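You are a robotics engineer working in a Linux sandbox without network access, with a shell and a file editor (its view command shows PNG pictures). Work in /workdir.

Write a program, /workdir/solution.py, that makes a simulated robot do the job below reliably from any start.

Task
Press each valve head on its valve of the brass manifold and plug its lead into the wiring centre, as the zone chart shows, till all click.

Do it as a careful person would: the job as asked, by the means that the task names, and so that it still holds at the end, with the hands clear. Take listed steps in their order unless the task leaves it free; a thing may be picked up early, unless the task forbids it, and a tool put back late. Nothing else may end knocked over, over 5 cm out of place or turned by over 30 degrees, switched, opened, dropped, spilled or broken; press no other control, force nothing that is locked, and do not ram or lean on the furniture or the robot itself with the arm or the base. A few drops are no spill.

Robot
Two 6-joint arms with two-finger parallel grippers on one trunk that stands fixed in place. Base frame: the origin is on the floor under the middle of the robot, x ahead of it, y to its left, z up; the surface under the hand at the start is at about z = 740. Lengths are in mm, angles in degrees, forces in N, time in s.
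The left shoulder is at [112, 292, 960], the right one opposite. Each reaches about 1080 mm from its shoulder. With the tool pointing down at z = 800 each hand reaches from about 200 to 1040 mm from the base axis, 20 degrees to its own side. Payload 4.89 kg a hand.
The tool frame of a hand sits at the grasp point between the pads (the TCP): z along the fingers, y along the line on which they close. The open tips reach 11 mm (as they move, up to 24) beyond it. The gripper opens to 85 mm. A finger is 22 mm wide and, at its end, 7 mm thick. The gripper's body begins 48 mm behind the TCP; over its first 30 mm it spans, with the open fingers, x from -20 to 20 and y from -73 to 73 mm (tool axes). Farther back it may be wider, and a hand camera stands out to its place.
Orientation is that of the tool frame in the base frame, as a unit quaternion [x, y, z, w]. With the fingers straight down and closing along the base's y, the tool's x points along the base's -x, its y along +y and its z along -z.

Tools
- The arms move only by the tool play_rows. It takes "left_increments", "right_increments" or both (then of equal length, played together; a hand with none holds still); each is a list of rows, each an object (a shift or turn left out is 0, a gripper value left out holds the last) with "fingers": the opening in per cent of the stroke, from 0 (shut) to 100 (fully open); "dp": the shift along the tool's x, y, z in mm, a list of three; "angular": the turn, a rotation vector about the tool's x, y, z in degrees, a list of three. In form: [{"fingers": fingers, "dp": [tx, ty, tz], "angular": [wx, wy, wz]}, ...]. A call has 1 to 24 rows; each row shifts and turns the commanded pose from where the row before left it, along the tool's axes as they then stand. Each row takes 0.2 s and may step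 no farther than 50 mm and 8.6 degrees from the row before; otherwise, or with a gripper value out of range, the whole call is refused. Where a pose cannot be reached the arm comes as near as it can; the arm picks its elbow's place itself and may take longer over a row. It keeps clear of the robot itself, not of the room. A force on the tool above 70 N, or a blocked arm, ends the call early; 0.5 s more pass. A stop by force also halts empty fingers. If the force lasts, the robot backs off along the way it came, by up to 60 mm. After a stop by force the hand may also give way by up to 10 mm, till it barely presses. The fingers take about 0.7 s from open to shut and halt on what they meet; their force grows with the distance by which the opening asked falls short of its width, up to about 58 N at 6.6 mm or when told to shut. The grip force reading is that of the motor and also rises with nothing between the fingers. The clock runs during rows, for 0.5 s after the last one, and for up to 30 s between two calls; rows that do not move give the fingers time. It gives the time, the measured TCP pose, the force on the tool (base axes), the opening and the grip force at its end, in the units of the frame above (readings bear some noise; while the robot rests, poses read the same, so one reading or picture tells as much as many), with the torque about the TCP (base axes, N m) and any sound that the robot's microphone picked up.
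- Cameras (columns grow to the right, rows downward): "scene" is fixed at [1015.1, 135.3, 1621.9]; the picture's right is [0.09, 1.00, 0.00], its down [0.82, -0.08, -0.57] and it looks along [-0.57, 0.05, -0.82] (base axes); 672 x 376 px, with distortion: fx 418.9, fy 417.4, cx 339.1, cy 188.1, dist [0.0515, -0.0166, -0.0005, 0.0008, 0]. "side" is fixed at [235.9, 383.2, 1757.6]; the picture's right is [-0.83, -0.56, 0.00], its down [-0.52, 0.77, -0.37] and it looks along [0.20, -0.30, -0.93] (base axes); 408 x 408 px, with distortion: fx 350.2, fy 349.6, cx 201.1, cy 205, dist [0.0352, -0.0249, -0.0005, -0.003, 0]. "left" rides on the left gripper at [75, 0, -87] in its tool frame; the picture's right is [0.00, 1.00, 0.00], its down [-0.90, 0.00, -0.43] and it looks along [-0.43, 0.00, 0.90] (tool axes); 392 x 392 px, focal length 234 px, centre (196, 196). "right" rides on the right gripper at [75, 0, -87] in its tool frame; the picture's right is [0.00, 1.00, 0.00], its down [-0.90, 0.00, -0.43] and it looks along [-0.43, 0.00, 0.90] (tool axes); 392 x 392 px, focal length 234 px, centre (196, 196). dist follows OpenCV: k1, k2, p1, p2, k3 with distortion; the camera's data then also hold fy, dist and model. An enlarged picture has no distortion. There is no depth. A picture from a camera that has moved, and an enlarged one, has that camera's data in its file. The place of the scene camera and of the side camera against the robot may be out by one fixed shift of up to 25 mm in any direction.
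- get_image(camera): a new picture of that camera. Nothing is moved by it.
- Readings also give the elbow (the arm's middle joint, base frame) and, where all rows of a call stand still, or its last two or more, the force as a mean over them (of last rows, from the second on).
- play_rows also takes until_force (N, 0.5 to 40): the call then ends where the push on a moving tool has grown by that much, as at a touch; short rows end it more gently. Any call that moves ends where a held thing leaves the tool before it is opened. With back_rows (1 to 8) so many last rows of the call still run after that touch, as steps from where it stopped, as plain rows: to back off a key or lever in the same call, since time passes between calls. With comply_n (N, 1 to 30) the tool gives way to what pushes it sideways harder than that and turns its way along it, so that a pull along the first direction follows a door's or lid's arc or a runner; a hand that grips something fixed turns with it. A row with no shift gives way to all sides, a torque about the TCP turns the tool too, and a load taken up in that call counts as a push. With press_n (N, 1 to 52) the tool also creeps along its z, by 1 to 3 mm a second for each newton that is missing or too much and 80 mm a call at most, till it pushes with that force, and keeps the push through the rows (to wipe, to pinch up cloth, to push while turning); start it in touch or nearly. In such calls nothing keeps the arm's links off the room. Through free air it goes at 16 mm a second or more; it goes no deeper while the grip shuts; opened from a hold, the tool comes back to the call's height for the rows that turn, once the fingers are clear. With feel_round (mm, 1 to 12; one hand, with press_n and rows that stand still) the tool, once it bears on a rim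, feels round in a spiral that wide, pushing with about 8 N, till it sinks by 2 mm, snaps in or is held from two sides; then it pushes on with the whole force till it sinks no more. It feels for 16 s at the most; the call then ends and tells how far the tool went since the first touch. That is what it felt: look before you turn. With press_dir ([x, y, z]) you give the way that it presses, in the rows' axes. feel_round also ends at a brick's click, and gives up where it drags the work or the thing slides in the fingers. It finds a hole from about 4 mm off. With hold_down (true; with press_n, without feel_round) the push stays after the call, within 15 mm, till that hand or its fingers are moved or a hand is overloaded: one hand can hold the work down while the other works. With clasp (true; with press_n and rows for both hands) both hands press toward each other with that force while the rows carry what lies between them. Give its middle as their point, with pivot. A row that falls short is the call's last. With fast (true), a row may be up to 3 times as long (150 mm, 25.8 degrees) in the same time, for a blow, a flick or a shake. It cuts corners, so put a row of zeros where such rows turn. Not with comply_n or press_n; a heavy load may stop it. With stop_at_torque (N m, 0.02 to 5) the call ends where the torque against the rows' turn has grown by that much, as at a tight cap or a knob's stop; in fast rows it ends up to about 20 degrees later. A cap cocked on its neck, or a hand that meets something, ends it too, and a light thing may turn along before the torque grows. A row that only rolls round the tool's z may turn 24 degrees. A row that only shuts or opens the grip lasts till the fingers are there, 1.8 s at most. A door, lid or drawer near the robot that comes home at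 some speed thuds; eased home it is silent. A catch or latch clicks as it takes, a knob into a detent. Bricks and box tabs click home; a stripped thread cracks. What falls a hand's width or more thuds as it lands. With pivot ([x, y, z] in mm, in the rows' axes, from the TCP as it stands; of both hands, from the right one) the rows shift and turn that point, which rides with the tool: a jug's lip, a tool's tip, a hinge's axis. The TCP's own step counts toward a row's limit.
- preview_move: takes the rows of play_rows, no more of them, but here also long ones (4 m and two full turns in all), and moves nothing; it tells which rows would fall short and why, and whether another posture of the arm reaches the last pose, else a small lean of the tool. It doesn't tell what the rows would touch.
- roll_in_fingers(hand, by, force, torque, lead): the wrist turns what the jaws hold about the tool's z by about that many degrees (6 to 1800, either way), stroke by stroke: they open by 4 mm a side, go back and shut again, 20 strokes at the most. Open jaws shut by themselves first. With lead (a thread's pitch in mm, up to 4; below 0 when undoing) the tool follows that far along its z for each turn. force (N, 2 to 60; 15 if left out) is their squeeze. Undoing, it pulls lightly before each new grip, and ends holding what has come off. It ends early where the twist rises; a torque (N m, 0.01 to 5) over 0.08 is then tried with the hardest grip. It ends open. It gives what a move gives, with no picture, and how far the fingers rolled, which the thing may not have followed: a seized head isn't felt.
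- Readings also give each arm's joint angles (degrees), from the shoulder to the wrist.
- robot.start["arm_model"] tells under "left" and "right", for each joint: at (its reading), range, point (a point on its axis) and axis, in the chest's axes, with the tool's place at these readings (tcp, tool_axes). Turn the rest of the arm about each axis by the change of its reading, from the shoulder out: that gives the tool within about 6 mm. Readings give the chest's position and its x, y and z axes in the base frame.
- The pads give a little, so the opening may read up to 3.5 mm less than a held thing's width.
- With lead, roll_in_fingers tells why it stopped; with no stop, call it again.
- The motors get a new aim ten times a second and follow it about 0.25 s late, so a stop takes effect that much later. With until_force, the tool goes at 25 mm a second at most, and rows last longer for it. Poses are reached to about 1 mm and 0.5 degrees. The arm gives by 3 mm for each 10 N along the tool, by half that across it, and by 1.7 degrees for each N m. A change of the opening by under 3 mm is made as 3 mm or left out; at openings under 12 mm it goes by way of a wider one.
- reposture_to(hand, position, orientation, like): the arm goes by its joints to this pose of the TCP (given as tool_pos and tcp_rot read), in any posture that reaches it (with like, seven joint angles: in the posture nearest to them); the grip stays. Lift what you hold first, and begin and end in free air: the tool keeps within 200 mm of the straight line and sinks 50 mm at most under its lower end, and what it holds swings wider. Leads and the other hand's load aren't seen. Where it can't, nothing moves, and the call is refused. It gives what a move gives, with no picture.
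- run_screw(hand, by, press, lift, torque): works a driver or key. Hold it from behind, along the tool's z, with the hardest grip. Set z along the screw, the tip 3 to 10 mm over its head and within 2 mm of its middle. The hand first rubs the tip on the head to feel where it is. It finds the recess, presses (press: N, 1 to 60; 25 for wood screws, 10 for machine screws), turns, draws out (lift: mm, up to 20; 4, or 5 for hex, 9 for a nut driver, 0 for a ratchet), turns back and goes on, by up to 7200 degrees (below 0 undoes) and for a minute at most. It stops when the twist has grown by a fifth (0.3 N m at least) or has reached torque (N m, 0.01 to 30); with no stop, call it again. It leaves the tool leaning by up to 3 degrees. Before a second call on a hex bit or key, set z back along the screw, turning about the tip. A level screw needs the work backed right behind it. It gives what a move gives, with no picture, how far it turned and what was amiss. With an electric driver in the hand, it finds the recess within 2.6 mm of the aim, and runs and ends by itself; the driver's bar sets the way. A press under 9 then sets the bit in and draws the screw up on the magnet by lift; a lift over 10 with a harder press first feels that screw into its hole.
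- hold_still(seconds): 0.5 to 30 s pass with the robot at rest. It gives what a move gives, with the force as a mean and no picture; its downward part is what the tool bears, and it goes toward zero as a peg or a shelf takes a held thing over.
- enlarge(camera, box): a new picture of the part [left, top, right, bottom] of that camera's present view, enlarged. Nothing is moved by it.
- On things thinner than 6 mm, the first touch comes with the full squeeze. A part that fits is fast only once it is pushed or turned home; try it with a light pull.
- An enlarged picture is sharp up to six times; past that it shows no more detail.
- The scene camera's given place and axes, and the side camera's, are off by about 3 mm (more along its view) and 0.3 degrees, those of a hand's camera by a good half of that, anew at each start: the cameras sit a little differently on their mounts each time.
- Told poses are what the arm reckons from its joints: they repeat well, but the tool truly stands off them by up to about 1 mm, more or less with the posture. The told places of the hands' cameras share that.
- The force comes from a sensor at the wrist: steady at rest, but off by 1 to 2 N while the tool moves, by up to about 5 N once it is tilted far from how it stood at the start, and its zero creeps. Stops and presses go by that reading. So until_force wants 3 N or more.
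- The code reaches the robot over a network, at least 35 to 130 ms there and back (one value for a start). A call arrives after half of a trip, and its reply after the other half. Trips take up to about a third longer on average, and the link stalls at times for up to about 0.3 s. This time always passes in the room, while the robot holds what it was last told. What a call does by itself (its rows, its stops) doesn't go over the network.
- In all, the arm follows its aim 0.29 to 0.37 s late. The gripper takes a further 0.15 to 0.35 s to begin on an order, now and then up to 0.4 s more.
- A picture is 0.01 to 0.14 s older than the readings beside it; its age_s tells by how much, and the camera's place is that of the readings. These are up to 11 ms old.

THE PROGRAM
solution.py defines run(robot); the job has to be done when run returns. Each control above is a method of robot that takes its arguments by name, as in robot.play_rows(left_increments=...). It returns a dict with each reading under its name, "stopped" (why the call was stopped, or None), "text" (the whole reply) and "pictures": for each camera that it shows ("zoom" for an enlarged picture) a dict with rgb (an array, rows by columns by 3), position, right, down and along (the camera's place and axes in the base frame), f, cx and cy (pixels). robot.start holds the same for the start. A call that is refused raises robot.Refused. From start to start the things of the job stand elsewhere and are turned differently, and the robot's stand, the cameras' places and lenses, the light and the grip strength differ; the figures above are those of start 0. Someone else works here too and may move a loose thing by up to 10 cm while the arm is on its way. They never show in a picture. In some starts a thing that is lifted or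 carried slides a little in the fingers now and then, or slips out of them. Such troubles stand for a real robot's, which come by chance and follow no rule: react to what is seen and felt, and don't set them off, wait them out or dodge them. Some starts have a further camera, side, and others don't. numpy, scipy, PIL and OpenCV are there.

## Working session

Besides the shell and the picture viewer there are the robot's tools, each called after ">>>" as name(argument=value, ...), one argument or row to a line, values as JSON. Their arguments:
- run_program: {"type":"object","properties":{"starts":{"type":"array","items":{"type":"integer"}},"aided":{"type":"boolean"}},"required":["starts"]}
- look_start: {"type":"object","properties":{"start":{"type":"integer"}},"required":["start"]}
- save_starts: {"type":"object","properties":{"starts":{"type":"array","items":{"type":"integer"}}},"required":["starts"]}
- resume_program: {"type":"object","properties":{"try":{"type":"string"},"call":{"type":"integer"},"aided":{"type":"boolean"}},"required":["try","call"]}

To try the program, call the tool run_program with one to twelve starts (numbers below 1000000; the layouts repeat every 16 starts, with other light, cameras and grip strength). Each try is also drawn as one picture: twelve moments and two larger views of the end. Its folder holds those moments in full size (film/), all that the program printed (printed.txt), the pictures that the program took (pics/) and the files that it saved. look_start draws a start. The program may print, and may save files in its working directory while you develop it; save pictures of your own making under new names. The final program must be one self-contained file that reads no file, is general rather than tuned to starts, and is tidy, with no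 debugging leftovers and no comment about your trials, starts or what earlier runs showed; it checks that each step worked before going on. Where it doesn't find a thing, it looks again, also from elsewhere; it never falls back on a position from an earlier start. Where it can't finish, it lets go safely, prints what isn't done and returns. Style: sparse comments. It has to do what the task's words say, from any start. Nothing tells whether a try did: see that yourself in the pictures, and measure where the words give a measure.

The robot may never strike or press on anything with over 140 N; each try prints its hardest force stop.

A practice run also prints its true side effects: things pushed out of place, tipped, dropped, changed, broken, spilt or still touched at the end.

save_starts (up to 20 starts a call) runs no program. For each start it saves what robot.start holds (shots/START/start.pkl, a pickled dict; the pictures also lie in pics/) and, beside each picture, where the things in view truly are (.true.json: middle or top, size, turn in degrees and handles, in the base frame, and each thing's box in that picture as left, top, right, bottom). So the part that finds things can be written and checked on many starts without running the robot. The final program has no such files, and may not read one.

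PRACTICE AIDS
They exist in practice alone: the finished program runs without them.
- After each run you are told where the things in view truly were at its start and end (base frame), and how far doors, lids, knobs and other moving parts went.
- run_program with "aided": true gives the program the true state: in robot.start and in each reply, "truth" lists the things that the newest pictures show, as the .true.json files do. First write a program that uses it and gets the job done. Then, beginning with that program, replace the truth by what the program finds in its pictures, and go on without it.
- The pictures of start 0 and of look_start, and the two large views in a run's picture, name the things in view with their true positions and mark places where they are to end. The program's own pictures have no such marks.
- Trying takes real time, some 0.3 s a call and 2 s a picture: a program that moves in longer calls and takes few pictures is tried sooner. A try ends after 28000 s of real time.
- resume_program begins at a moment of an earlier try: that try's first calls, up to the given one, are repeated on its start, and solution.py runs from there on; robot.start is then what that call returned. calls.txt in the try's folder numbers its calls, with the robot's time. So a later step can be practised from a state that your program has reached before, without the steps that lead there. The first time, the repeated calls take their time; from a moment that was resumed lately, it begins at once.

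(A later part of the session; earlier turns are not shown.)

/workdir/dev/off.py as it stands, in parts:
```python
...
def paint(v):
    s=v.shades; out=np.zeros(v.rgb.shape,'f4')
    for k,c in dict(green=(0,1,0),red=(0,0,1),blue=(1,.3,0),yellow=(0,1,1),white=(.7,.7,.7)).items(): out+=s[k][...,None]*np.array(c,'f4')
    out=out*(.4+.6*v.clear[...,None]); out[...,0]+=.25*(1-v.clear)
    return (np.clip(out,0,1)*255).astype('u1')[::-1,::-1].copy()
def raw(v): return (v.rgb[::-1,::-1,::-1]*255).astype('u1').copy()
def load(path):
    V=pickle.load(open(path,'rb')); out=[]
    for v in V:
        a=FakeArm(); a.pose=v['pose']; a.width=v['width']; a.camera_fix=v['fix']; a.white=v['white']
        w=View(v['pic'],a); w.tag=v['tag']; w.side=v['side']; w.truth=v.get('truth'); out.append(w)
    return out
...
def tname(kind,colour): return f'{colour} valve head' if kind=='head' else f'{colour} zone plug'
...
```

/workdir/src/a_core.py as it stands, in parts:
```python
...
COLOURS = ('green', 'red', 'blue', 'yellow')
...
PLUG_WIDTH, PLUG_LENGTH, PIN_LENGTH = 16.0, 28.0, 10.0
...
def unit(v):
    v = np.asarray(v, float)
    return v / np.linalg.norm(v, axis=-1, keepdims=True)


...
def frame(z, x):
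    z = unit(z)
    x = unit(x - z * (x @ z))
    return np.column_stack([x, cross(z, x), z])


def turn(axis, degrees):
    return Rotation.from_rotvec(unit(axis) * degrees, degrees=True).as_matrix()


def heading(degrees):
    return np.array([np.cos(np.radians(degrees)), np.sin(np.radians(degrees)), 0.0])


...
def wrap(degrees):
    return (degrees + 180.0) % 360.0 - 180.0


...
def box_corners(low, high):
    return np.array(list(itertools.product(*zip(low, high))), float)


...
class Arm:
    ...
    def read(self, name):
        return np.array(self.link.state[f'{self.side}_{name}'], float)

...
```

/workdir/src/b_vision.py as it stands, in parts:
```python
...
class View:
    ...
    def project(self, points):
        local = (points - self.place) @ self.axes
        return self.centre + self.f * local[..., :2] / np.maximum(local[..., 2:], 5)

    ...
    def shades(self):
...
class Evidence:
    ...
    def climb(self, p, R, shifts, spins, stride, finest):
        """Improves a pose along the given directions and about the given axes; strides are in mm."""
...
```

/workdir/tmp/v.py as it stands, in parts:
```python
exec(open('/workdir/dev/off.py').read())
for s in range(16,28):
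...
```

```bash
cd /workdir && cut -c1-230 runs/012_start0/log.txt | head -150
```

```text
__init__ @84 v26 (array([624. , 249.5, 740. ]), array([ 599.2, -100.2,  740. ]), array([859.5, 199.2, 879. ]), np.float64(285.7000000000006), np.float64(0.08), np.float64(-0.02)) (4.0s)
survey @97 v30 gh [392 197 761] t90; rh [532  -8 761] t90; bh [409 109 761] t90; yh [314 101 761] t90; gp [348 294 751] t88; rp [487   6 748] t90; bp [373  19 748] t90; yp [517 166 750] t95 (4.2s)
install @97 v30 ======== ('head', 'yellow')
find @107 v33 yellow head [314.6 100.3 761.3] tilt 90 ax -156 ex -66 m 0.88 err [-0.4 -0.7 -0.7] T90/114.0 
run @107 v33 right stand cost 137 open 61 tilt 20->70 goal [ 445.7 -175.4  766. ]
sight @110 v34 d [0.4 0.1 0. ] ang 0.0 m 0.93 w 61.2 | expected err [-0.4 -0.7 -0.7] T90/114.0 | seen err [-0.1 -0.5 -0.7] T90/114.0 
sight @117 v35 d [-5.1  6.  -1.4] ang 22.8 m 0.93 w 42.8 | expected err [0.4 0.1 1.6] T0/-47.0 | seen err [-4.7  6.1  0.3] T0/-47.0 
   stop @119 stopped in row 12 (right hand): the force on the tool changed by as much as was asked; the commanded pose now lies on the row's line, as far along as the tool got [ 1.5 -1.3 -0.5]
find @133 v38 yellow head [ 456.5 -185.2  769.5] tilt 7 ax 41 ex -130 m 0.92 err [-0.5 -0.2  0.5] T7/-40.0 
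run @133 v38 left fit cost 3 open 61 tilt 7->0 goal [624.1 156.5 856. ]
sight @136 v39 d [-0.4  0.8  0. ] ang 12.0 m 0.81 w 61.2 | expected err [-0.5 -0.2  0.5] T7/-40.0 | seen err [-0.9  0.5  0.5] T7/-40.0 
sight @142 v40 d [-1.5 -0.8 -3.5] ang 3.3 m 0.24 w 42.8 | expected err [-0.7 -0.1  2.3] T0/-56.0 | seen err [-2.2 -0.9 -1.2] T0/-56.0 
   heard @161 snap [-13.3   0.8  36.6]
press @161 v40 True off [-1.1 -0.3 -2.1] F [-13.3   0.8  36.6] 
survey @177 v44 gh [392 197 761] t90; rh [532  -8 761] t90; bh [404 117 761] t90; gp [348 295 750] t86; rp [487   5 749] t92; bp [373  19 748] t90; yp [530 167 748] t90 (3.9s)
install @177 v44 ======== ('head', 'green')
find @187 v47 green head [391.6 197.3 761.3] tilt 90 ax -86 ex 4 m 0.82 err [-0.4 -0.7 -0.7] T90/4.0 
run @187 v47 left stand cost 147 open 61 tilt 20->70 goal [415.7 224.6 766. ]
sight @190 v48 d [-0.1  0.1  0. ] ang 0.3 m 0.92 w 61.2 | expected err [-0.4 -0.7 -0.7] T90/4.0 | seen err [-0.5 -0.6 -0.7] T90/4.0 
sight @196 v49 d [-0.7 -2.1 -0.9] ang 0.7 m 0.75 w 42.0 | expected err [0.8 0.7 0.9] T1/58.0 | seen err [ 0.1 -1.4 -0.1] T1/58.0 
   stop @198 stopped in row 12 (left hand): the force on the tool changed by as much as was asked; the commanded pose now lies on the row's line, as far along as the tool got [8.  0.3 3.4]
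find @210 v52 green head [414.7 225.4 766. ] tilt 0 ax 0 ex -31 m 0.91 err [-0.3 -0.6  0. ] T0/58.0 
run @210 v52 left fit cost 2 open 61 tilt 0->0 goal [623.9 342.5 856. ]
sight @213 v53 d [ 0.4 -0.1  0. ] ang 7.7 m 0.92 w 60.8 | expected err [-0.3 -0.6  0. ] T0/58.0 | seen err [ 0.1 -0.7  0. ] T0/58.0 
sight @219 v54 d [  0.7  -9.7 -16.9] ang 1.0 m 0.82 w 42.4 | expected err [ 0.4  9.7 17.2] T3/-54.0 | seen err [ 1.1 -0.   0.3] T3/-54.0 
   heard @233 snap [-0.1  0.1 20.4]
press @233 v54 True off [0.7 0.9 0.1] F [-0.1  0.1 20.4] 
survey @249 v58 rh [532  -8 761] t90; bh [404 117 761] t90; gp [349 293 748] t90; rp [487   6 748] t90; bp [373  19 748] t90; yp [531 160 748] t90 (3.2s)
install @249 v58 ======== ('head', 'blue')
find @259 v61 blue head [403.7 117.3 761.3] tilt 90 ax 66 ex 156 m 0.77 err [-0.3  0.3 -0.7] T90/156.0 
run @259 v61 left stand cost 96 open 61 tilt 40->50 goal [415.7 124.6 766. ]
sight @262 v62 d [ 0.2 -0.1  0. ] ang 1.4 m 0.84 w 61.2 | expected err [-0.3  0.3 -0.7] T90/156.0 | seen err [-0.   0.2 -0.7] T90/156.0 
sight @268 v63 d [-0.1 -0.2 -0.6] ang 0.7 m 0.91 w 42.4 | expected err [ 0.1  0.2 -0. ] T1/-126.0 | seen err [-0.   0.  -0.7] T1/-126.0 
   stop @270 stopped in row 12 (left hand): the force on the tool changed by as much as was asked; the commanded pose now lies on the row's line, as far along as the tool got [-2.1  3.  -0.4]
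find @281 v66 blue head [417.5 123.6 766. ] tilt 0 ax 0 ex 147 m 0.91 err [ 0.5 -0.4 -1. ] T4/-125.0 
run @281 v66 left fit cost 2 open 61 tilt 0->0 goal [624.1 218.5 856. ]
sight @285 v67 d [-1.1  0.1  0. ] ang 4.6 m 0.83 w 61.2 | expected err [ 0.5 -0.4 -1. ] T4/-125.0 | seen err [-0.7 -0.2 -1. ] T4/-125.0 
sight @291 v68 d [-0.   0.4  2.4] ang 2.9 m 0.93 w 43.6 | expected err [-0.4  0.3 -0.9] T4/-59.0 | seen err [-0.4  0.6  1.5] T4/-59.0 
   heard @305 snap [-0.7  6.1 23.9]
press @305 v68 True off [0.8 0.8 0.9] F [-0.7  6.1 23.9] 
survey @322 v72 rh [532  -8 761] t90; gp [349 293 751] t86; rp [487   5 749] t92; bp [440   4 748] t90; yp [531 160 748] t90 (2.7s)
install @322 v72 ======== ('head', 'red')
find @333 v75 red head [531.5  -8.6 761.3] tilt 90 ax 70 ex 160 m 0.86 err [-0.5  0.4  0.3] T90/158.0 
run @333 v75 left lay cost 213 open 70 tilt 0->0 goal [415.7  94.6 761.3]
sight @336 v76 d [-0.4  0.   0. ] ang 0.0 m 0.91 w 70.4 | expected err [-0.5  0.4  0.3] T90/158.0 | seen err [-0.9  0.4  0.3] T90/158.0 
sight @343 v77 d [-1.8  1.1 -2.9] ang 5.9 m 0.88 w 51.6 | expected err [-0.3  0.9  4.6] T92/136.0 | seen err [-2.2  2.   1.7] T92/136.0 
   stop @345 stopped in row 12 (left hand): the force on the tool changed by as much as was asked; the commanded pose now lies on the row's line, as far along as the tool got [2.6 1.3 0.5]
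find @356 v80 red head [418.4  93.4 761.3] tilt 90 ax 60 ex 150 m 0.85 err [-0.6  0.4 -0.7] T90/151.0 
run @356 v80 left stand cost 97 open 61 tilt 40->50 goal [415.7  94.6 766. ]
sight @359 v81 d [ 0.5 -0.4  0. ] ang 1.7 m 0.88 w 61.2 | expected err [-0.6  0.4 -0.7] T90/151.0 | seen err [-0.1  0.  -0.7] T90/151.0 
sight @365 v82 d [0.1 0.2 1.3] ang 0.3 m 0.93 w 42.0 | expected err [-0.2  0.3 -1. ] T1/-123.0 | seen err [-0.1  0.6  0.3] T1/-123.0 
   stop @367 stopped in row 12 (left hand): the force on the tool changed by as much as was asked; the commanded pose now lies on the row's line, as far along as the tool got [-2.1  4.  -0.3]
find @378 v85 red head [416.1  94.6 766. ] tilt 0 ax 0 ex 145 m 0.92 err [-0.9 -0.4  0. ] T0/-123.0 
run @378 v85 left fit cost 2 open 61 tilt 0->0 goal [624.  280.5 856. ]
sight @382 v86 d [0.  0.2 0. ] ang 2.0 m 0.83 w 61.2 | expected err [-0.9 -0.4  0. ] T0/-123.0 | seen err [-0.9 -0.1  0. ] T0/-123.0 
sight @388 v87 d [0.  0.4 0.5] ang 0.3 m 0.66 w 42.8 | expected err [-0.3 -0.2  0. ] T0/-55.0 | seen err [-0.2  0.2  0.5] T0/-55.0 
   heard @404 snap [-2.5  1.4 29.4]
press @404 v87 True off [0.6 0.1 0.1] F [-2.5  1.4 29.4] 
survey @421 v91 gp [349 293 750] t86; rp [514   8 748] t90; bp [443   3 748] t90; yp [531 160 748] t90 (2.1s)
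install @421 v91 ======== ('plug', 'red')
find @431 v94 red plug [513.5   7.3 748. ] tilt 90 ax 20 ex 0 m 0.90 err [-0.5  0.3  0. ] T90/-70.0 
run @431 v94 left fit cost 15 open 34 tilt 30->30 goal [585.3 -25.2 784.4]
sight @434 v95 d [-0.8 -0.8  0. ] ang 0.0 m 0.59 w 33.6 | expected err [-0.5  0.3  0. ] T90/-70.0 | seen err [-1.3 -0.5  0. ] T90/-70.0 
sight @441 v96 d [ 3.1  0.  -2.4] ang 2.6 m 0.51 w 16.0 | expected err [-0.9 -0.2 -0.5] T90/-90.0 | seen err [ 2.3 -0.2 -2.9] T90/-90.0 
press @464 v96 False off [ 8.3 -0.2  0.7] F [-39.6   6.7   6.8] 
sight @467 v97 d [-8.1  0.  -0.4] ang 6.2 m 0.38 w 16.0 | expected err [10.6  0.3 -2.6] T82/-90.0 | seen err [ 2.5  0.3 -3. ] T82/-90.0 
   stop @471 stopped in row 3 (left hand): it sank and bears again, or is held from two sides; the commanded pose is now the measured one [0.  2.2 1.3]
press @481 v97 False off [ 7.7 -0.4  4.2] F [-38.6   4.7   8.7] 
sight @484 v98 d [-3.4  0.  -5. ] ang 15.6 m 0.35 w 16.0 | expected err [ 6.5 -0.1 -3.8] T74/-90.0 | seen err [ 3.1 -0.1 -8.8] T74/-90.0 
press @502 v98 False off [7.6 5.7 6.3] F [-46.3   7.2  10.7] 
   stop @506 stopped in row 8 (left hand): the force on the tool changed by as much as was asked; the commanded pose now lies on the row's line, as far along as the tool got [0.7 2.  0.3]
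run @508 v98 SETBACK the red plug does not go home
install @508 v98 SETBACK the red plug does not go home
survey @522 v102 gp [349 293 751] t85; rp [499  -3 748] t90; bp [450   5 748] t90; yp [531 161 748] t90 
install @522 v102 ======== ('plug', 'yellow')
find @533 v105 yellow plug [529.9 160.2 748. ] tilt 90 ax -23 ex 0 m 0.85 err [-0.1 -0.8  0. ] T90/67.0 
run @533 v105 left fit cost 32 open 25 tilt 12->12 goal [585.2 -75.2 784.4]
sight @536 v106 d [0.  0.1 0. ] ang 0.0 m 0.71 w 24.8 | expected err [-0.1 -0.8  0. ] T90/67.0 | seen err [-0.1 -0.7  0. ] T90/67.0 
sight @543 v107 d [ 4.8 -0.  -4.6] ang 3.9 m 0.60 w 16.0 | expected err [ 0.1 -0.2  0. ] T90/90.0 | seen err [ 4.9 -0.2 -4.6] T90/90.0 
press @555 v107 False off [-4.  -0.8  0.4] F [-19.    3.5   6.4] 
sight @558 v108 d [-0.3 -0.  -0.8] ang 0.7 m 0.61 w 16.0 | expected err [ 4.6  0.1 -5.5] T86/90.0 | seen err [ 4.4  0.1 -6.3] T86/90.0 
   stop @562 stopped in row 3 (left hand): it sank and bears again, or is held from two sides; the commanded pose is now the measured one [-1.5  1.5  0. ]
press @575 v108 False off [ 8.9 -0.9  0.9] F [-51.9   7.6  10.2] 
sight @578 v109 d [-3.3  0.  -1.3] ang 0.7 m 0.58 w 16.0 | expected err [ 7.   0.2 -6.3] T76/90.0 | seen err [ 3.7  0.2 -7.6] T76/90.0 
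   stop @582 stopped in row 3 (left hand): it sank and bears again, or is held from two sides; the commanded pose is now the measured one [-0.2  0.8  1.4]
press @594 v109 False off [ 7.6  0.3 -1.3] F [-49.6   7.5  13. ] 
   stop @599 stopped in row 8 (left hand): the force on the tool changed by as much as was asked; the commanded pose now lies on the row's line, as far along as the tool got [2.1 0.  2.3]
run @601 v109 SETBACK the yellow plug does not go home
install @601 v109 SETBACK the yellow plug does not go home
survey @615 v113 gp [351 291 748] t90; rp [522 -81 748] t90; bp [542 -56 748] t90; yp [525 161 748] t90 
install @615 v113 ======== ('plug', 'red')
install @615 v113 SETBACK there is no room to grasp the red plug
survey @628 v117 gp [351 291 748] t90; rp [523 -80 748] t90; bp [542 -56 748] t90; yp [525 161 748] t90 
install @628 v117 ======== ('plug', 'green')
find @637 v120 green plug [351.3 290.1 748. ] tilt 90 ax -146 ex 0 m 0.85 err [-0.7 -0.9  0. ] T90/125.0 
run @637 v120 left fit cost 26 open 34 tilt 42->42 goal [ 585.2 -125.2  784.4]
sight @640 v121 d [ 0.  -0.4  0. ] ang 0.3 m 0.75 w 33.6 | expected err [-0.7 -0.9  0. ] T90/125.0 | seen err [-0.7 -1.3  0. ] T90/125.0 
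sight @648 v122 d [-0.4 -0.  -0.3] ang 5.2 m 0.72 w 16.0 | expected err [ 1.2  0.6 -0.6] T90/-89.0 | seen err [ 0.9  0.6 -1. ] T90/-89.0 
   heard @667 snap [-36.1   6.8   5.5]
press @667 v122 True off [1.9 0.  0.1] F [-36.1   6.8   5.5] 
survey @684 v126 rp [523 -89 748] t90; bp [561 -64 748] t90; yp [550  98 748] t90 ![550.0, 141.0, 748.0] 
install @684 v126 ======== ('plug', 'red')
find @694 v129 red plug [523. -89. 748.] tilt 90 ax -57 ex 0 m 0.87 err [ 0. -1.  0.] T90/-147.0 
run @694 v129 left fit cost 36 open 25 tilt 42->42 goal [585.3 -25.2 784.4]
sight @697 v130 d [-0.4  1.   0. ] ang 0.3 m 0.57 w 25.2 | expected err [ 0. -1.  0.] T90/-147.0 | seen err [-0.4  0.   0. ] T90/-147.0 
sight @704 v131 d [ 3.9  0.  -2.4] ang 2.3 m 0.19 w 16.0 | expected err [0.4 0.7 0.2] T90/-90.0 | seen err [ 4.3  0.7 -2.2] T90/-90.0 
   stop @708 stopped in row 8 (left hand): the force on the tool changed by as much as was asked; the commanded pose now lies on the row's line, as far along as the tool got [4.7 0.3 3.3]
run @710 v131 SETBACK the red plug sits askew in the fingers
install @710 v131 SETBACK the red plug sits askew in the fingers
survey @725 v135 rp [524 -90 751] t95; bp [562 -64 748] t90; yp [542  86 750] t81 ![551.0, 141.0, 748.0] 
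install @725 v135 ======== ('plug', 'blue')
install @725 v135 SETBACK there is no room to grasp the blue plug
survey @739 v139 rp [524 -90 751] t95; bp [562 -64 748] t90; yp [547  94 748] t99 ![551.0, 141.0, 748.0] 
install @739 v139 ======== ('plug', 'red')
find @749 v142 red plug [523.9 -90.7 750.1] tilt 96 ax -55 ex -10 m 0.85 err [-0.1 -0.7  0.1] T83/-144.0 
run @749 v142 right fit cost 61 open 25 tilt 25->30 goal [585.3 -25.2 784.4]
sight @752 v143 d [-0.5 -0.1  0. ] ang 0.3 m 0.57 w 24.8 | expected err [-0.1 -0.7  0.1] T83/-144.0 | seen err [-0.6 -0.8  0.1] T83/-144.0 
sight @759 v144 d [ 0.5  0.  -2. ] ang 5.5 m 0.55 w 16.4 | expected err [-0.4 -0.6  2.6] T96/-88.0 | seen err [ 0.1 -0.6  0.6] T96/-88.0 
   heard @774 snap [-19.4  -0.1   3.2]
press @774 v144 True off [1.3 0.1 0.6] F [-19.4  -0.1   3.2] 
survey @790 v148 bp [582 -69 748] t90; yp [541  83 748] t85 ![551.0, 141.0, 748.0] 
install @790 v148 ======== ('plug', 'blue')
install @790 v148 SETBACK there is no room to grasp the blue plug
survey @803 v152 bp [582 -69 748] t90; yp [540  83 748] t83 ![551.0, 141.0, 748.0] 
install @803 v152 ======== ('plug', 'blue')
install @803 v152 SETBACK there is no room to grasp the blue plug
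survey @816 v156 bp [582 -69 748] t90; yp [541  83 747] t86 ![551.0, 141.0, 748.0] 
install @816 v156 ======== ('plug', 'blue')
install @816 v156 SETBACK there is no room to grasp the blue plug
survey @829 v160 bp [582 -69 748] t90; yp [541  83 748] t87 ![551.0, 141.0, 748.0] 
install @829 v160 ======== ('plug', 'blue')
install @829 v160 SETBACK there is no room to grasp the blue plug
survey @842 v164 bp [582 -69 748] t90; yp [547  92 744] t104 ![551.0, 141.0, 748.0] 
install @842 v164 ======== ('plug', 'yellow')
install @842 v164 SETBACK there is no room to grasp the yellow plug
survey @855 v168 bp [582 -69 748] t90; yp [542  83 746] t87 ![551.0, 141.0, 748.0] 
install @855 v168 ======== ('plug', 'blue')
install @855 v168 SETBACK there is no room to grasp the blue plug
survey @868 v172 bp [582 -69 748] t90; yp [541  83 747] t86 ![551.0, 141.0, 748.0] 
install @868 v172 ======== ('plug', 'blue')
install @868 v172 SETBACK there is no room to grasp the blue plug
survey @881 v176 bp [582 -69 748] t90; yp [540  83 748] t86 ![551.0, 141.0, 748.0] 
install @881 v176 ======== ('plug', 'blue')
install @881 v176 SETBACK there is no room to grasp the blue plug
survey @894 v180 bp [582 -69 748] t90; yp [541  83 747] t85 ![551.0, 141.0, 748.0] 
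install @894 v180 ======== ('plug', 'yellow')
install @894 v180 SETBACK there is no room to grasp the yellow plug
survey @907 v184 bp [582 -69 748] t90 
survey @920 v188 bp [582 -70 748] t90; yp [543  85 742] t90 ![551.0, 141.0, 748.0] 
install @920 v188 ======== ('plug', 'yellow')
```

View /workdir/runs/012_start0/film.png

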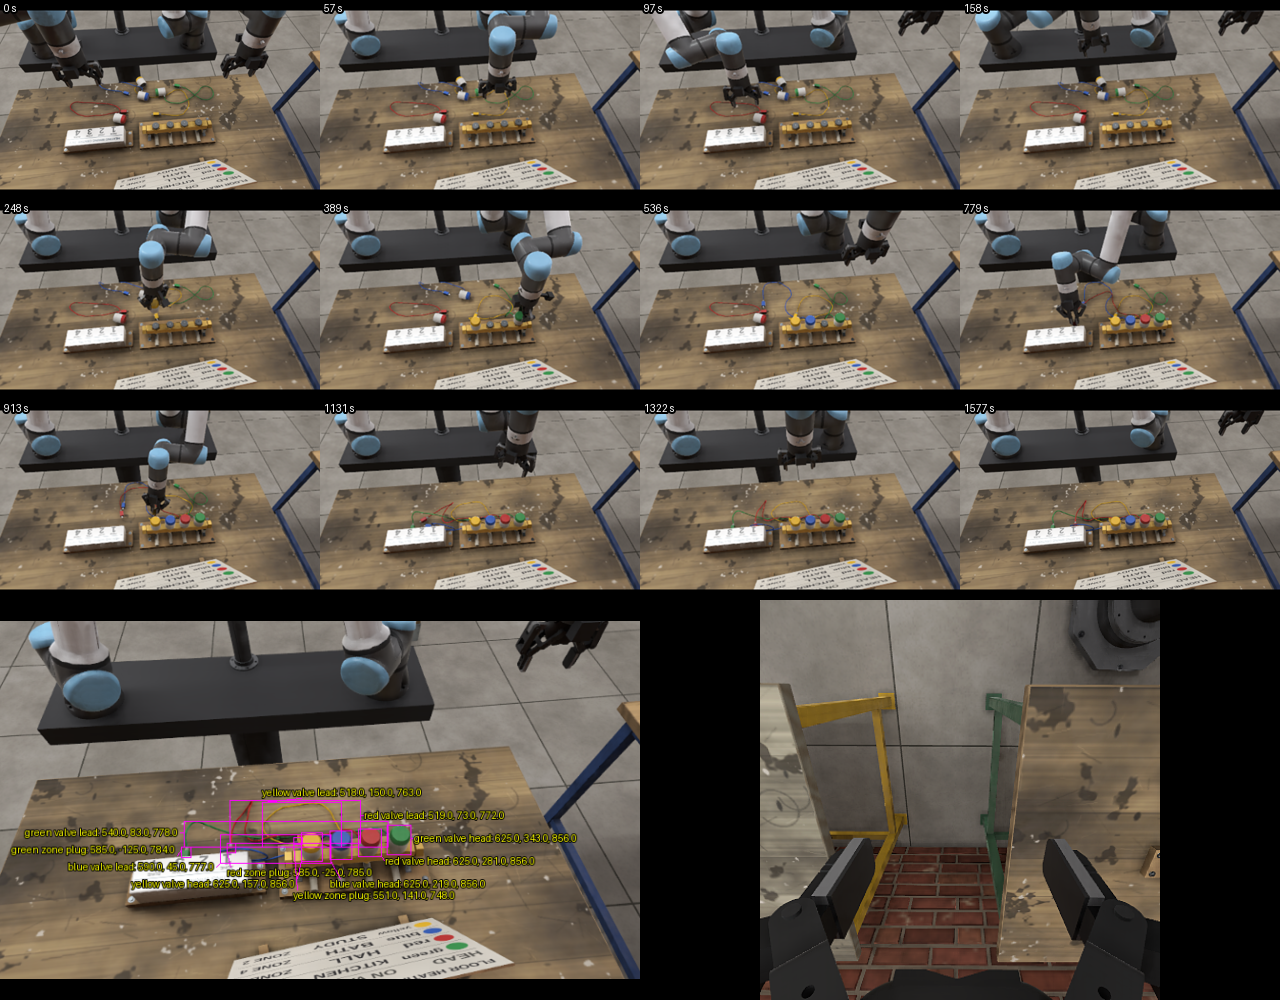

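```bash
cd /workdir && cat > dev/show.py <<'EOF'
# usage: show.py run cols n1 n2 ... [p]   (raw + optional paint)
exec(open('/workdir/dev/off.py').read())
a=sys.argv[1:]; pt='p' in a; a=[x for x in a if x!='p']
path=glob.glob(f'/workdir/runs/{a[0]}*/views.pkl')[0]; cols=int(a[1]); ns=[int(x) for x in a[2:]]
V=load(path,ns); ims=[]
for n in ns:
    for im in ([raw(V[n]),paint(V[n])] if pt else [raw(V[n])]):
        cv2.putText(im,str(n),(3,14),0,.5,(255,0,255),1); ims.append(im)
while len(ims)%cols: ims.append(ims[0]*0)
cv2.imwrite('/workdir/tmp/a.png',np.vstack([np.hstack(ims[k:k+cols]) for k in range(0,len(ims),cols)]))
EOF
python3 - <<'EOF'
p='/workdir/dev/off.py'; s=open(p).read()
s=s.replace("def load(path):\n    V=pickle.load(open(path,'rb')); out=[]\n    for v in V:\n","def load(path,only=None):\n    V=pickle.load(open(path,'rb')); out=[]\n    for n,v in enumerate(V):\n        if only is not None and not (only(v) if callable(only) else n in only): out.append(None); continue\n")
s=s.replace("w.truth=v.get('truth');","w.truth=v.get('truth'); w.n=n; w.call=v.get('call');")
open(p,'w').write(s)
EOF
python3 dev/show.py 012 4 94 95 106 121 130 143 p; du -sh runs/012_start0
```

```text
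141M	runs/012_start0
```

View /workdir/tmp/a.png

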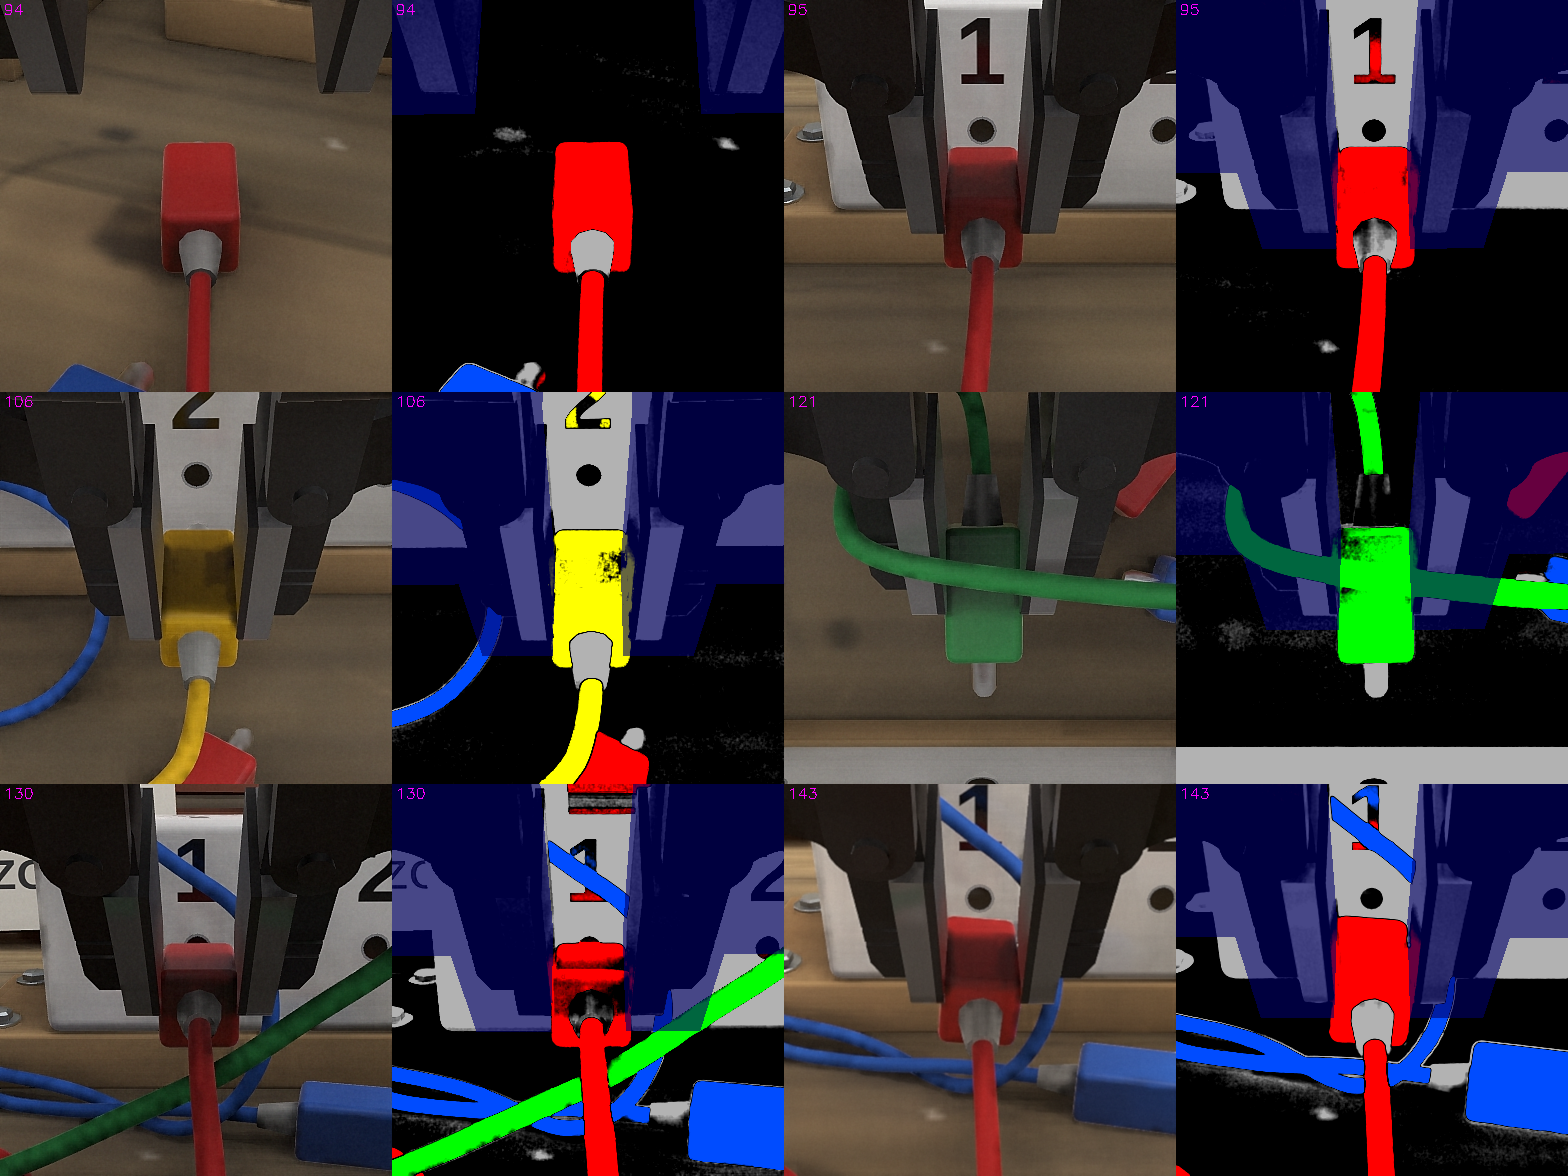

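```bash
cd /workdir && python3 dev/show.py 012 4 88 89 110 111 123 124 145 146 && python3 -c "
import cv2; i=cv2.imread('tmp/a.png'); cv2.imwrite('tmp/a.png',i)"; sed -n 1,3p runs/012_start0/calls.txt; sed -n 788,792p runs/012_start0/calls.txt | cut -c1-200; grep -n "^79[0-9] " runs/012_start0/trace.txt | head -3
```

```text
1 1.9 s play_rows
2 3.9 s play_rows
3 4.8 s play_rows
788 1325.0 s play_rows
789 1325.9 s play_rows
790 1326.0 s get_image
791 1327.9 s play_rows
792 1328.8 s play_rows
766:791 1328 move l 1  [ 514.6  404.4 1081.1] F [1.5 0.5 0.9] w 85.2  
767:792 1329 scan l 1  [ 514.6  404.4 1081.1] F [1.7 0.3 1. ] w 85.2  
768:794 1332 move l 5  [ 514.4  185.2 1081.4] F [1.4 0.9 1. ] w 85.2  
```

View /workdir/tmp/a.png

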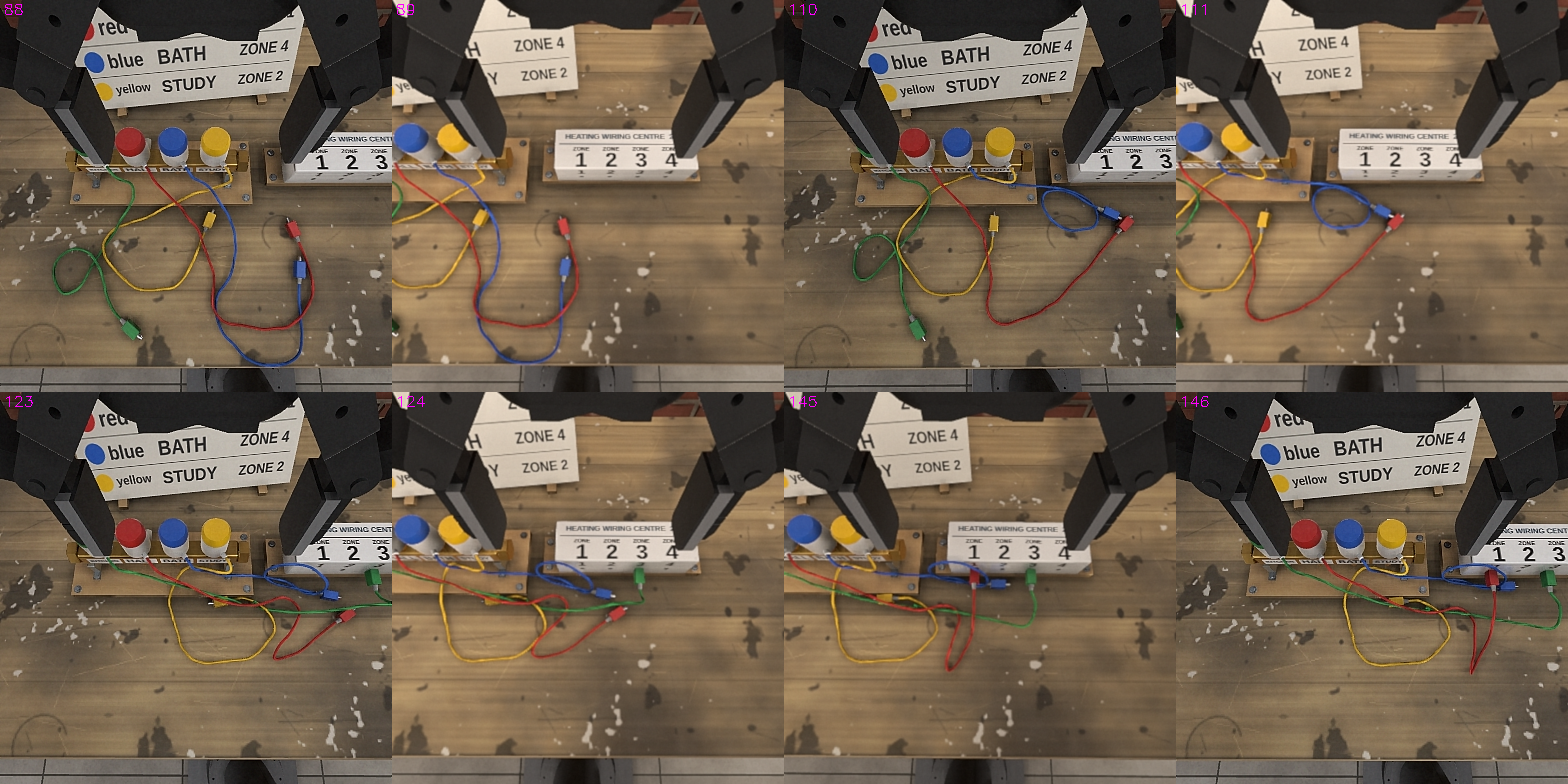

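```bash
cd /workdir
cat > tmp/ih.py <<'EOF'
exec(open('dev/off.py').read())
def truthpose(T,Rtool):
    ax=turn(Z,T['yaw']+90)@np.array([np.sin(np.radians(T['tilt'])),0,np.cos(np.radians(T['tilt']))])
    return np.array(T['centre']),ax
V=load('runs/012_start0/views.pkl',lambda v:'check_hold' in v['tag'] and v['width']<20)
end=PLUG_LENGTH/2
def cone(r0,z0,r1,z1): return np.array([r*heading(a)+Z*z for a in range(0,360,30) for r,z in((r0,z0),(r1,z1))])
BODY=np.vstack([box_corners(-h,h) for h in np.array([8,8,end])-1.0*(1-np.eye(3))])
PARTS=[('own',BODY),('white',cone(4.5,-end,3,-end-10)),('white',cone(2.5,end,2.5,end+9.5)),('own',cone(2.2,-end-10,2.2,-end-16))]
def score(v,maps,p,R):
    im=np.zeros(v.rgb.shape[:2],np.uint8); eye=R.T@(v.place-p)
    order=[2,0,1,3] if eye[2]<-end else [3,1,0,2] if eye[2]>end else [3,1,2,0]
    for k in order:
        px=v.project(p+PARTS[k][1]@R.T); c=px.mean(0); px=px-.5*unit(px-c)
        cv2.fillConvexPoly(im,cv2.convexHull(np.round(px*16).astype('i4')),1 if PARTS[k][0]=='own' else 2,shift=4)
    return maps[0][im==1].sum()+maps[1][im==2].sum(),im
ims=[]
for v in V:
    if v is None: continue
    p0,R0=v.tool
    c=min(COLOURS,key=lambda c:np.linalg.norm(np.array(v.truth.get(tname('plug',c),{'centre':[0,0,0]})['centre'])-p0)); T=v.truth[tname('plug',c)]
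    p=np.array(T['centre']); t=np.radians(T['tilt']); ax=np.array([np.sin(t),0,np.cos(t)]); R=frame(ax,R0[:,1])
    p=p-R0[:,1]*((p-p0)@R0[:,1])
    own=v.shades[c]; maps=[(2*own-1)*v.clear,(1-2*own)*v.clear*(.25+.25*v.shades['white'])+0*own]
    class E(Evidence):
        def __init__(s): pass
        def rate(s,P,Rs): return np.array([score(v,maps,a,b)[0] for a,b in zip(P,Rs)])
    t0=time.time(); q,S,_=E().climb(p,R,[R0[:,0],R0[:,2]],[R0[:,1]/14],2,.1)
    print(v.n,c,'truth tilt',T['tilt'],'err',q-p,'tilt %.0f'%np.degrees(np.arccos(S[2,2])),'%.1fs'%(time.time()-t0))
    im=raw(v); 
    for (a,b),col in(((p,R),(0,255,0)),((q,S),(255,0,255))):
        e=cv2.Canny(score(v,maps,a,b)[1]*100,50,100)[::-1,::-1]; im[e>0]=col
    ims.append(im[80:340,100:300])
cv2.imwrite('tmp/a.png',cv2.resize(np.vstack([np.hstack(ims[:4]),np.hstack(ims[-4:])]),None,fx=1.7,fy=1.7))
EOF
python3 tmp/ih.py
```

```text
95 red truth tilt 90 err [-1.4 -0.  -1.1] tilt 90 0.0s
96 red truth tilt 82 err [ 0.2  0.  -1.6] tilt 98 0.0s
97 red truth tilt 74 err [  7.7   0.1 -11.3] tilt 117 0.1s
106 yellow truth tilt 90 err [ 0.8  0.  -1. ] tilt 89 0.0s
107 yellow truth tilt 86 err [-0.6 -0.  -1.3] tilt 94 0.1s
108 yellow truth tilt 76 err [ 1.9  0.2 -4.8] tilt 102 0.1s
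121 green truth tilt 90 err [ 0.4 -0.  -0.8] tilt 89 0.1s
130 red truth tilt 90 err [ 1.7  0.  -1.1] tilt 89 0.0s
143 red truth tilt 96 err [ 2.4 -0.  -0.5] tilt 84 0.1s
```

View /workdir/tmp/a.png

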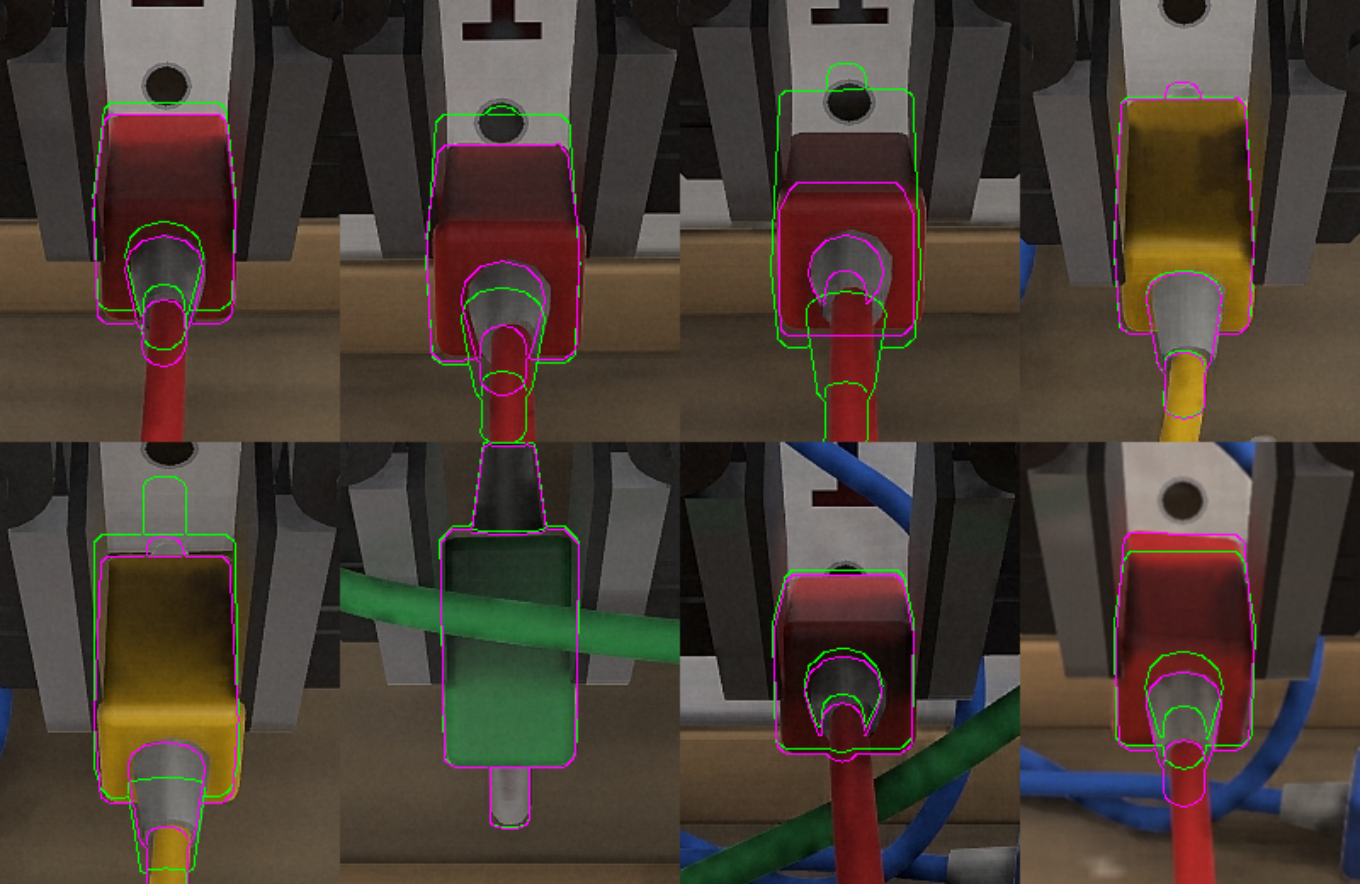

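```bash
cd /workdir && python3 dev/show.py 012 4 34 39 53 67 76 86 p && python3 -c "
import cv2; i=cv2.imread('tmp/a.png'); cv2.imwrite('tmp/a.png',cv2.resize(i,None,fx=.8,fy=.8,interpolation=cv2.INTER_AREA))"
```

```text
(no output)
```

View /workdir/tmp/a.png

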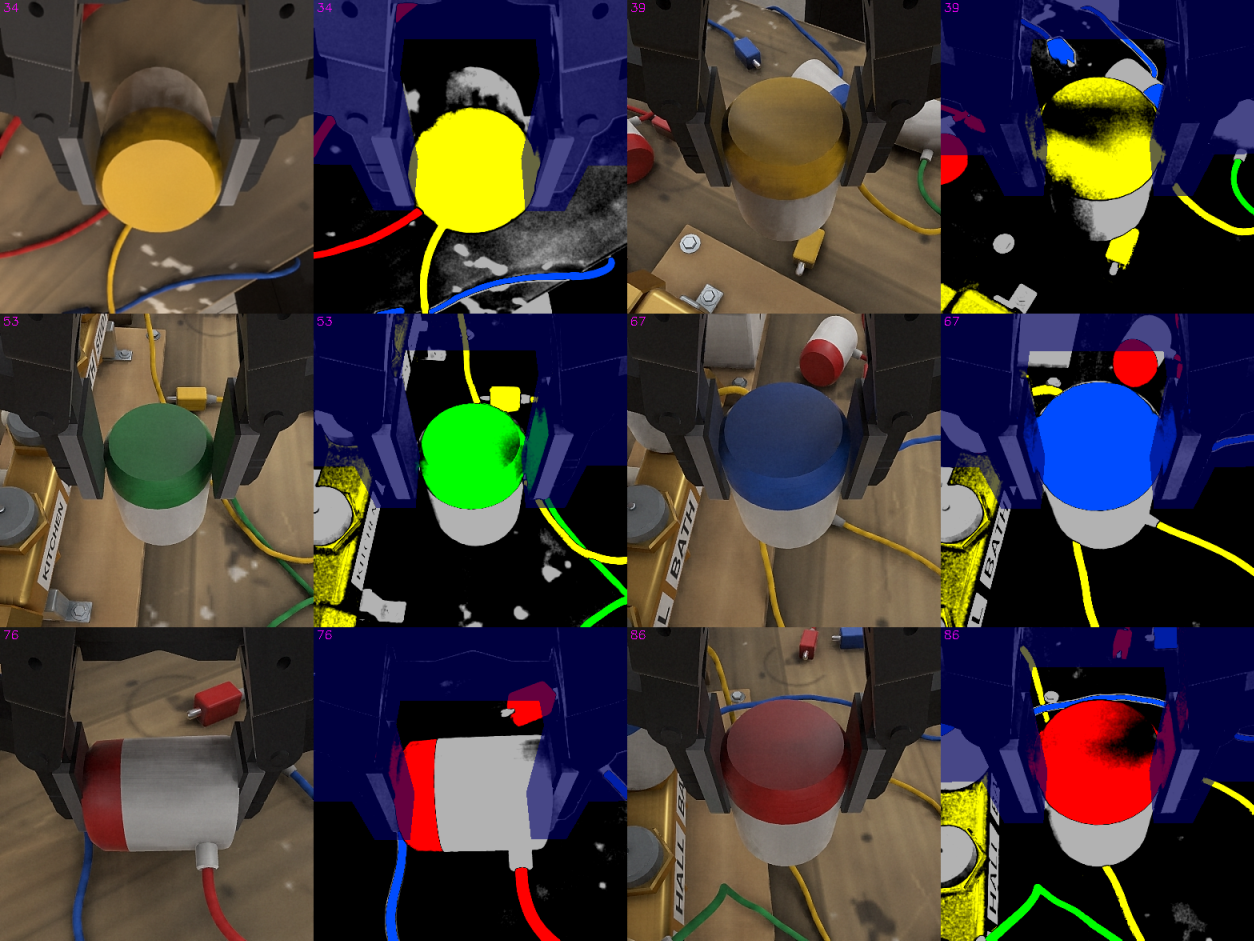

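```bash
cd /workdir && cat > tmp/h.py <<'EOF'
exec(open('dev/off.py').read())
V=load('runs/012_start0/views.pkl',[34,39,86,97,106,130]); ims=[]
for v in V:
    if v is None: continue
    rgb=cv2.GaussianBlur(v.rgb/v.arm.white.astype('f4'),(0,0),1.0); h,s,val=cv2.split(cv2.cvtColor(rgb,cv2.COLOR_RGB2HSV))
    hh=np.clip((wrap(h)+10)/70,0,1); a=cv2.applyColorMap((hh*255).astype('u1'),cv2.COLORMAP_TURBO); b=cv2.applyColorMap((np.clip(s,0,1)*255).astype('u1'),cv2.COLORMAP_TURBO)
    ims.append(np.vstack([a[::-1,::-1],b[::-1,::-1]]))
    if v.n==39:
        for y in range(110,300,20): print(y,[ (round(float(h[391-y,391-x])),round(float(s[391-y,391-x]),2),round(float(val[391-y,391-x]),2)) for x in (160,196,230,330)])
cv2.imwrite('tmp/a.png',cv2.resize(np.hstack(ims),None,fx=.62,fy=.62,interpolation=cv2.INTER_AREA))
EOF
python3 tmp/h.py
```

```text
110 [(42, 0.53, 0.56), (41, 0.55, 0.54), (42, 0.56, 0.52), (31, 0.16, 0.1)]
130 [(39, 0.46, 0.5), (40, 0.52, 0.47), (39, 0.54, 0.44), (32, 0.38, 0.05)]
150 [(38, 0.4, 0.46), (40, 0.48, 0.45), (39, 0.52, 0.38), (15, 0.18, 0.09)]
170 [(39, 0.51, 0.37), (39, 0.49, 0.45), (40, 0.58, 0.4), (26, 0.27, 0.09)]
190 [(41, 0.66, 0.36), (40, 0.6, 0.4), (40, 0.61, 0.42), (30, 0.34, 0.15)]
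210 [(39, 0.78, 0.4), (41, 0.81, 0.46), (43, 0.83, 0.48), (36, 0.31, 0.4)]
230 [(34, 0.68, 0.3), (40, 0.77, 0.43), (42, 0.87, 0.46), (37, 0.33, 0.45)]
250 [(27, 0.24, 0.29), (35, 0.34, 0.33), (7, 0.03, 0.48), (35, 0.32, 0.47)]
270 [(28, 0.26, 0.32), (25, 0.1, 0.39), (19, 0.02, 0.5), (43, 0.89, 0.44)]
290 [(36, 0.28, 0.34), (26, 0.15, 0.38), (35, 0.12, 0.54), (35, 0.33, 0.48)]
```

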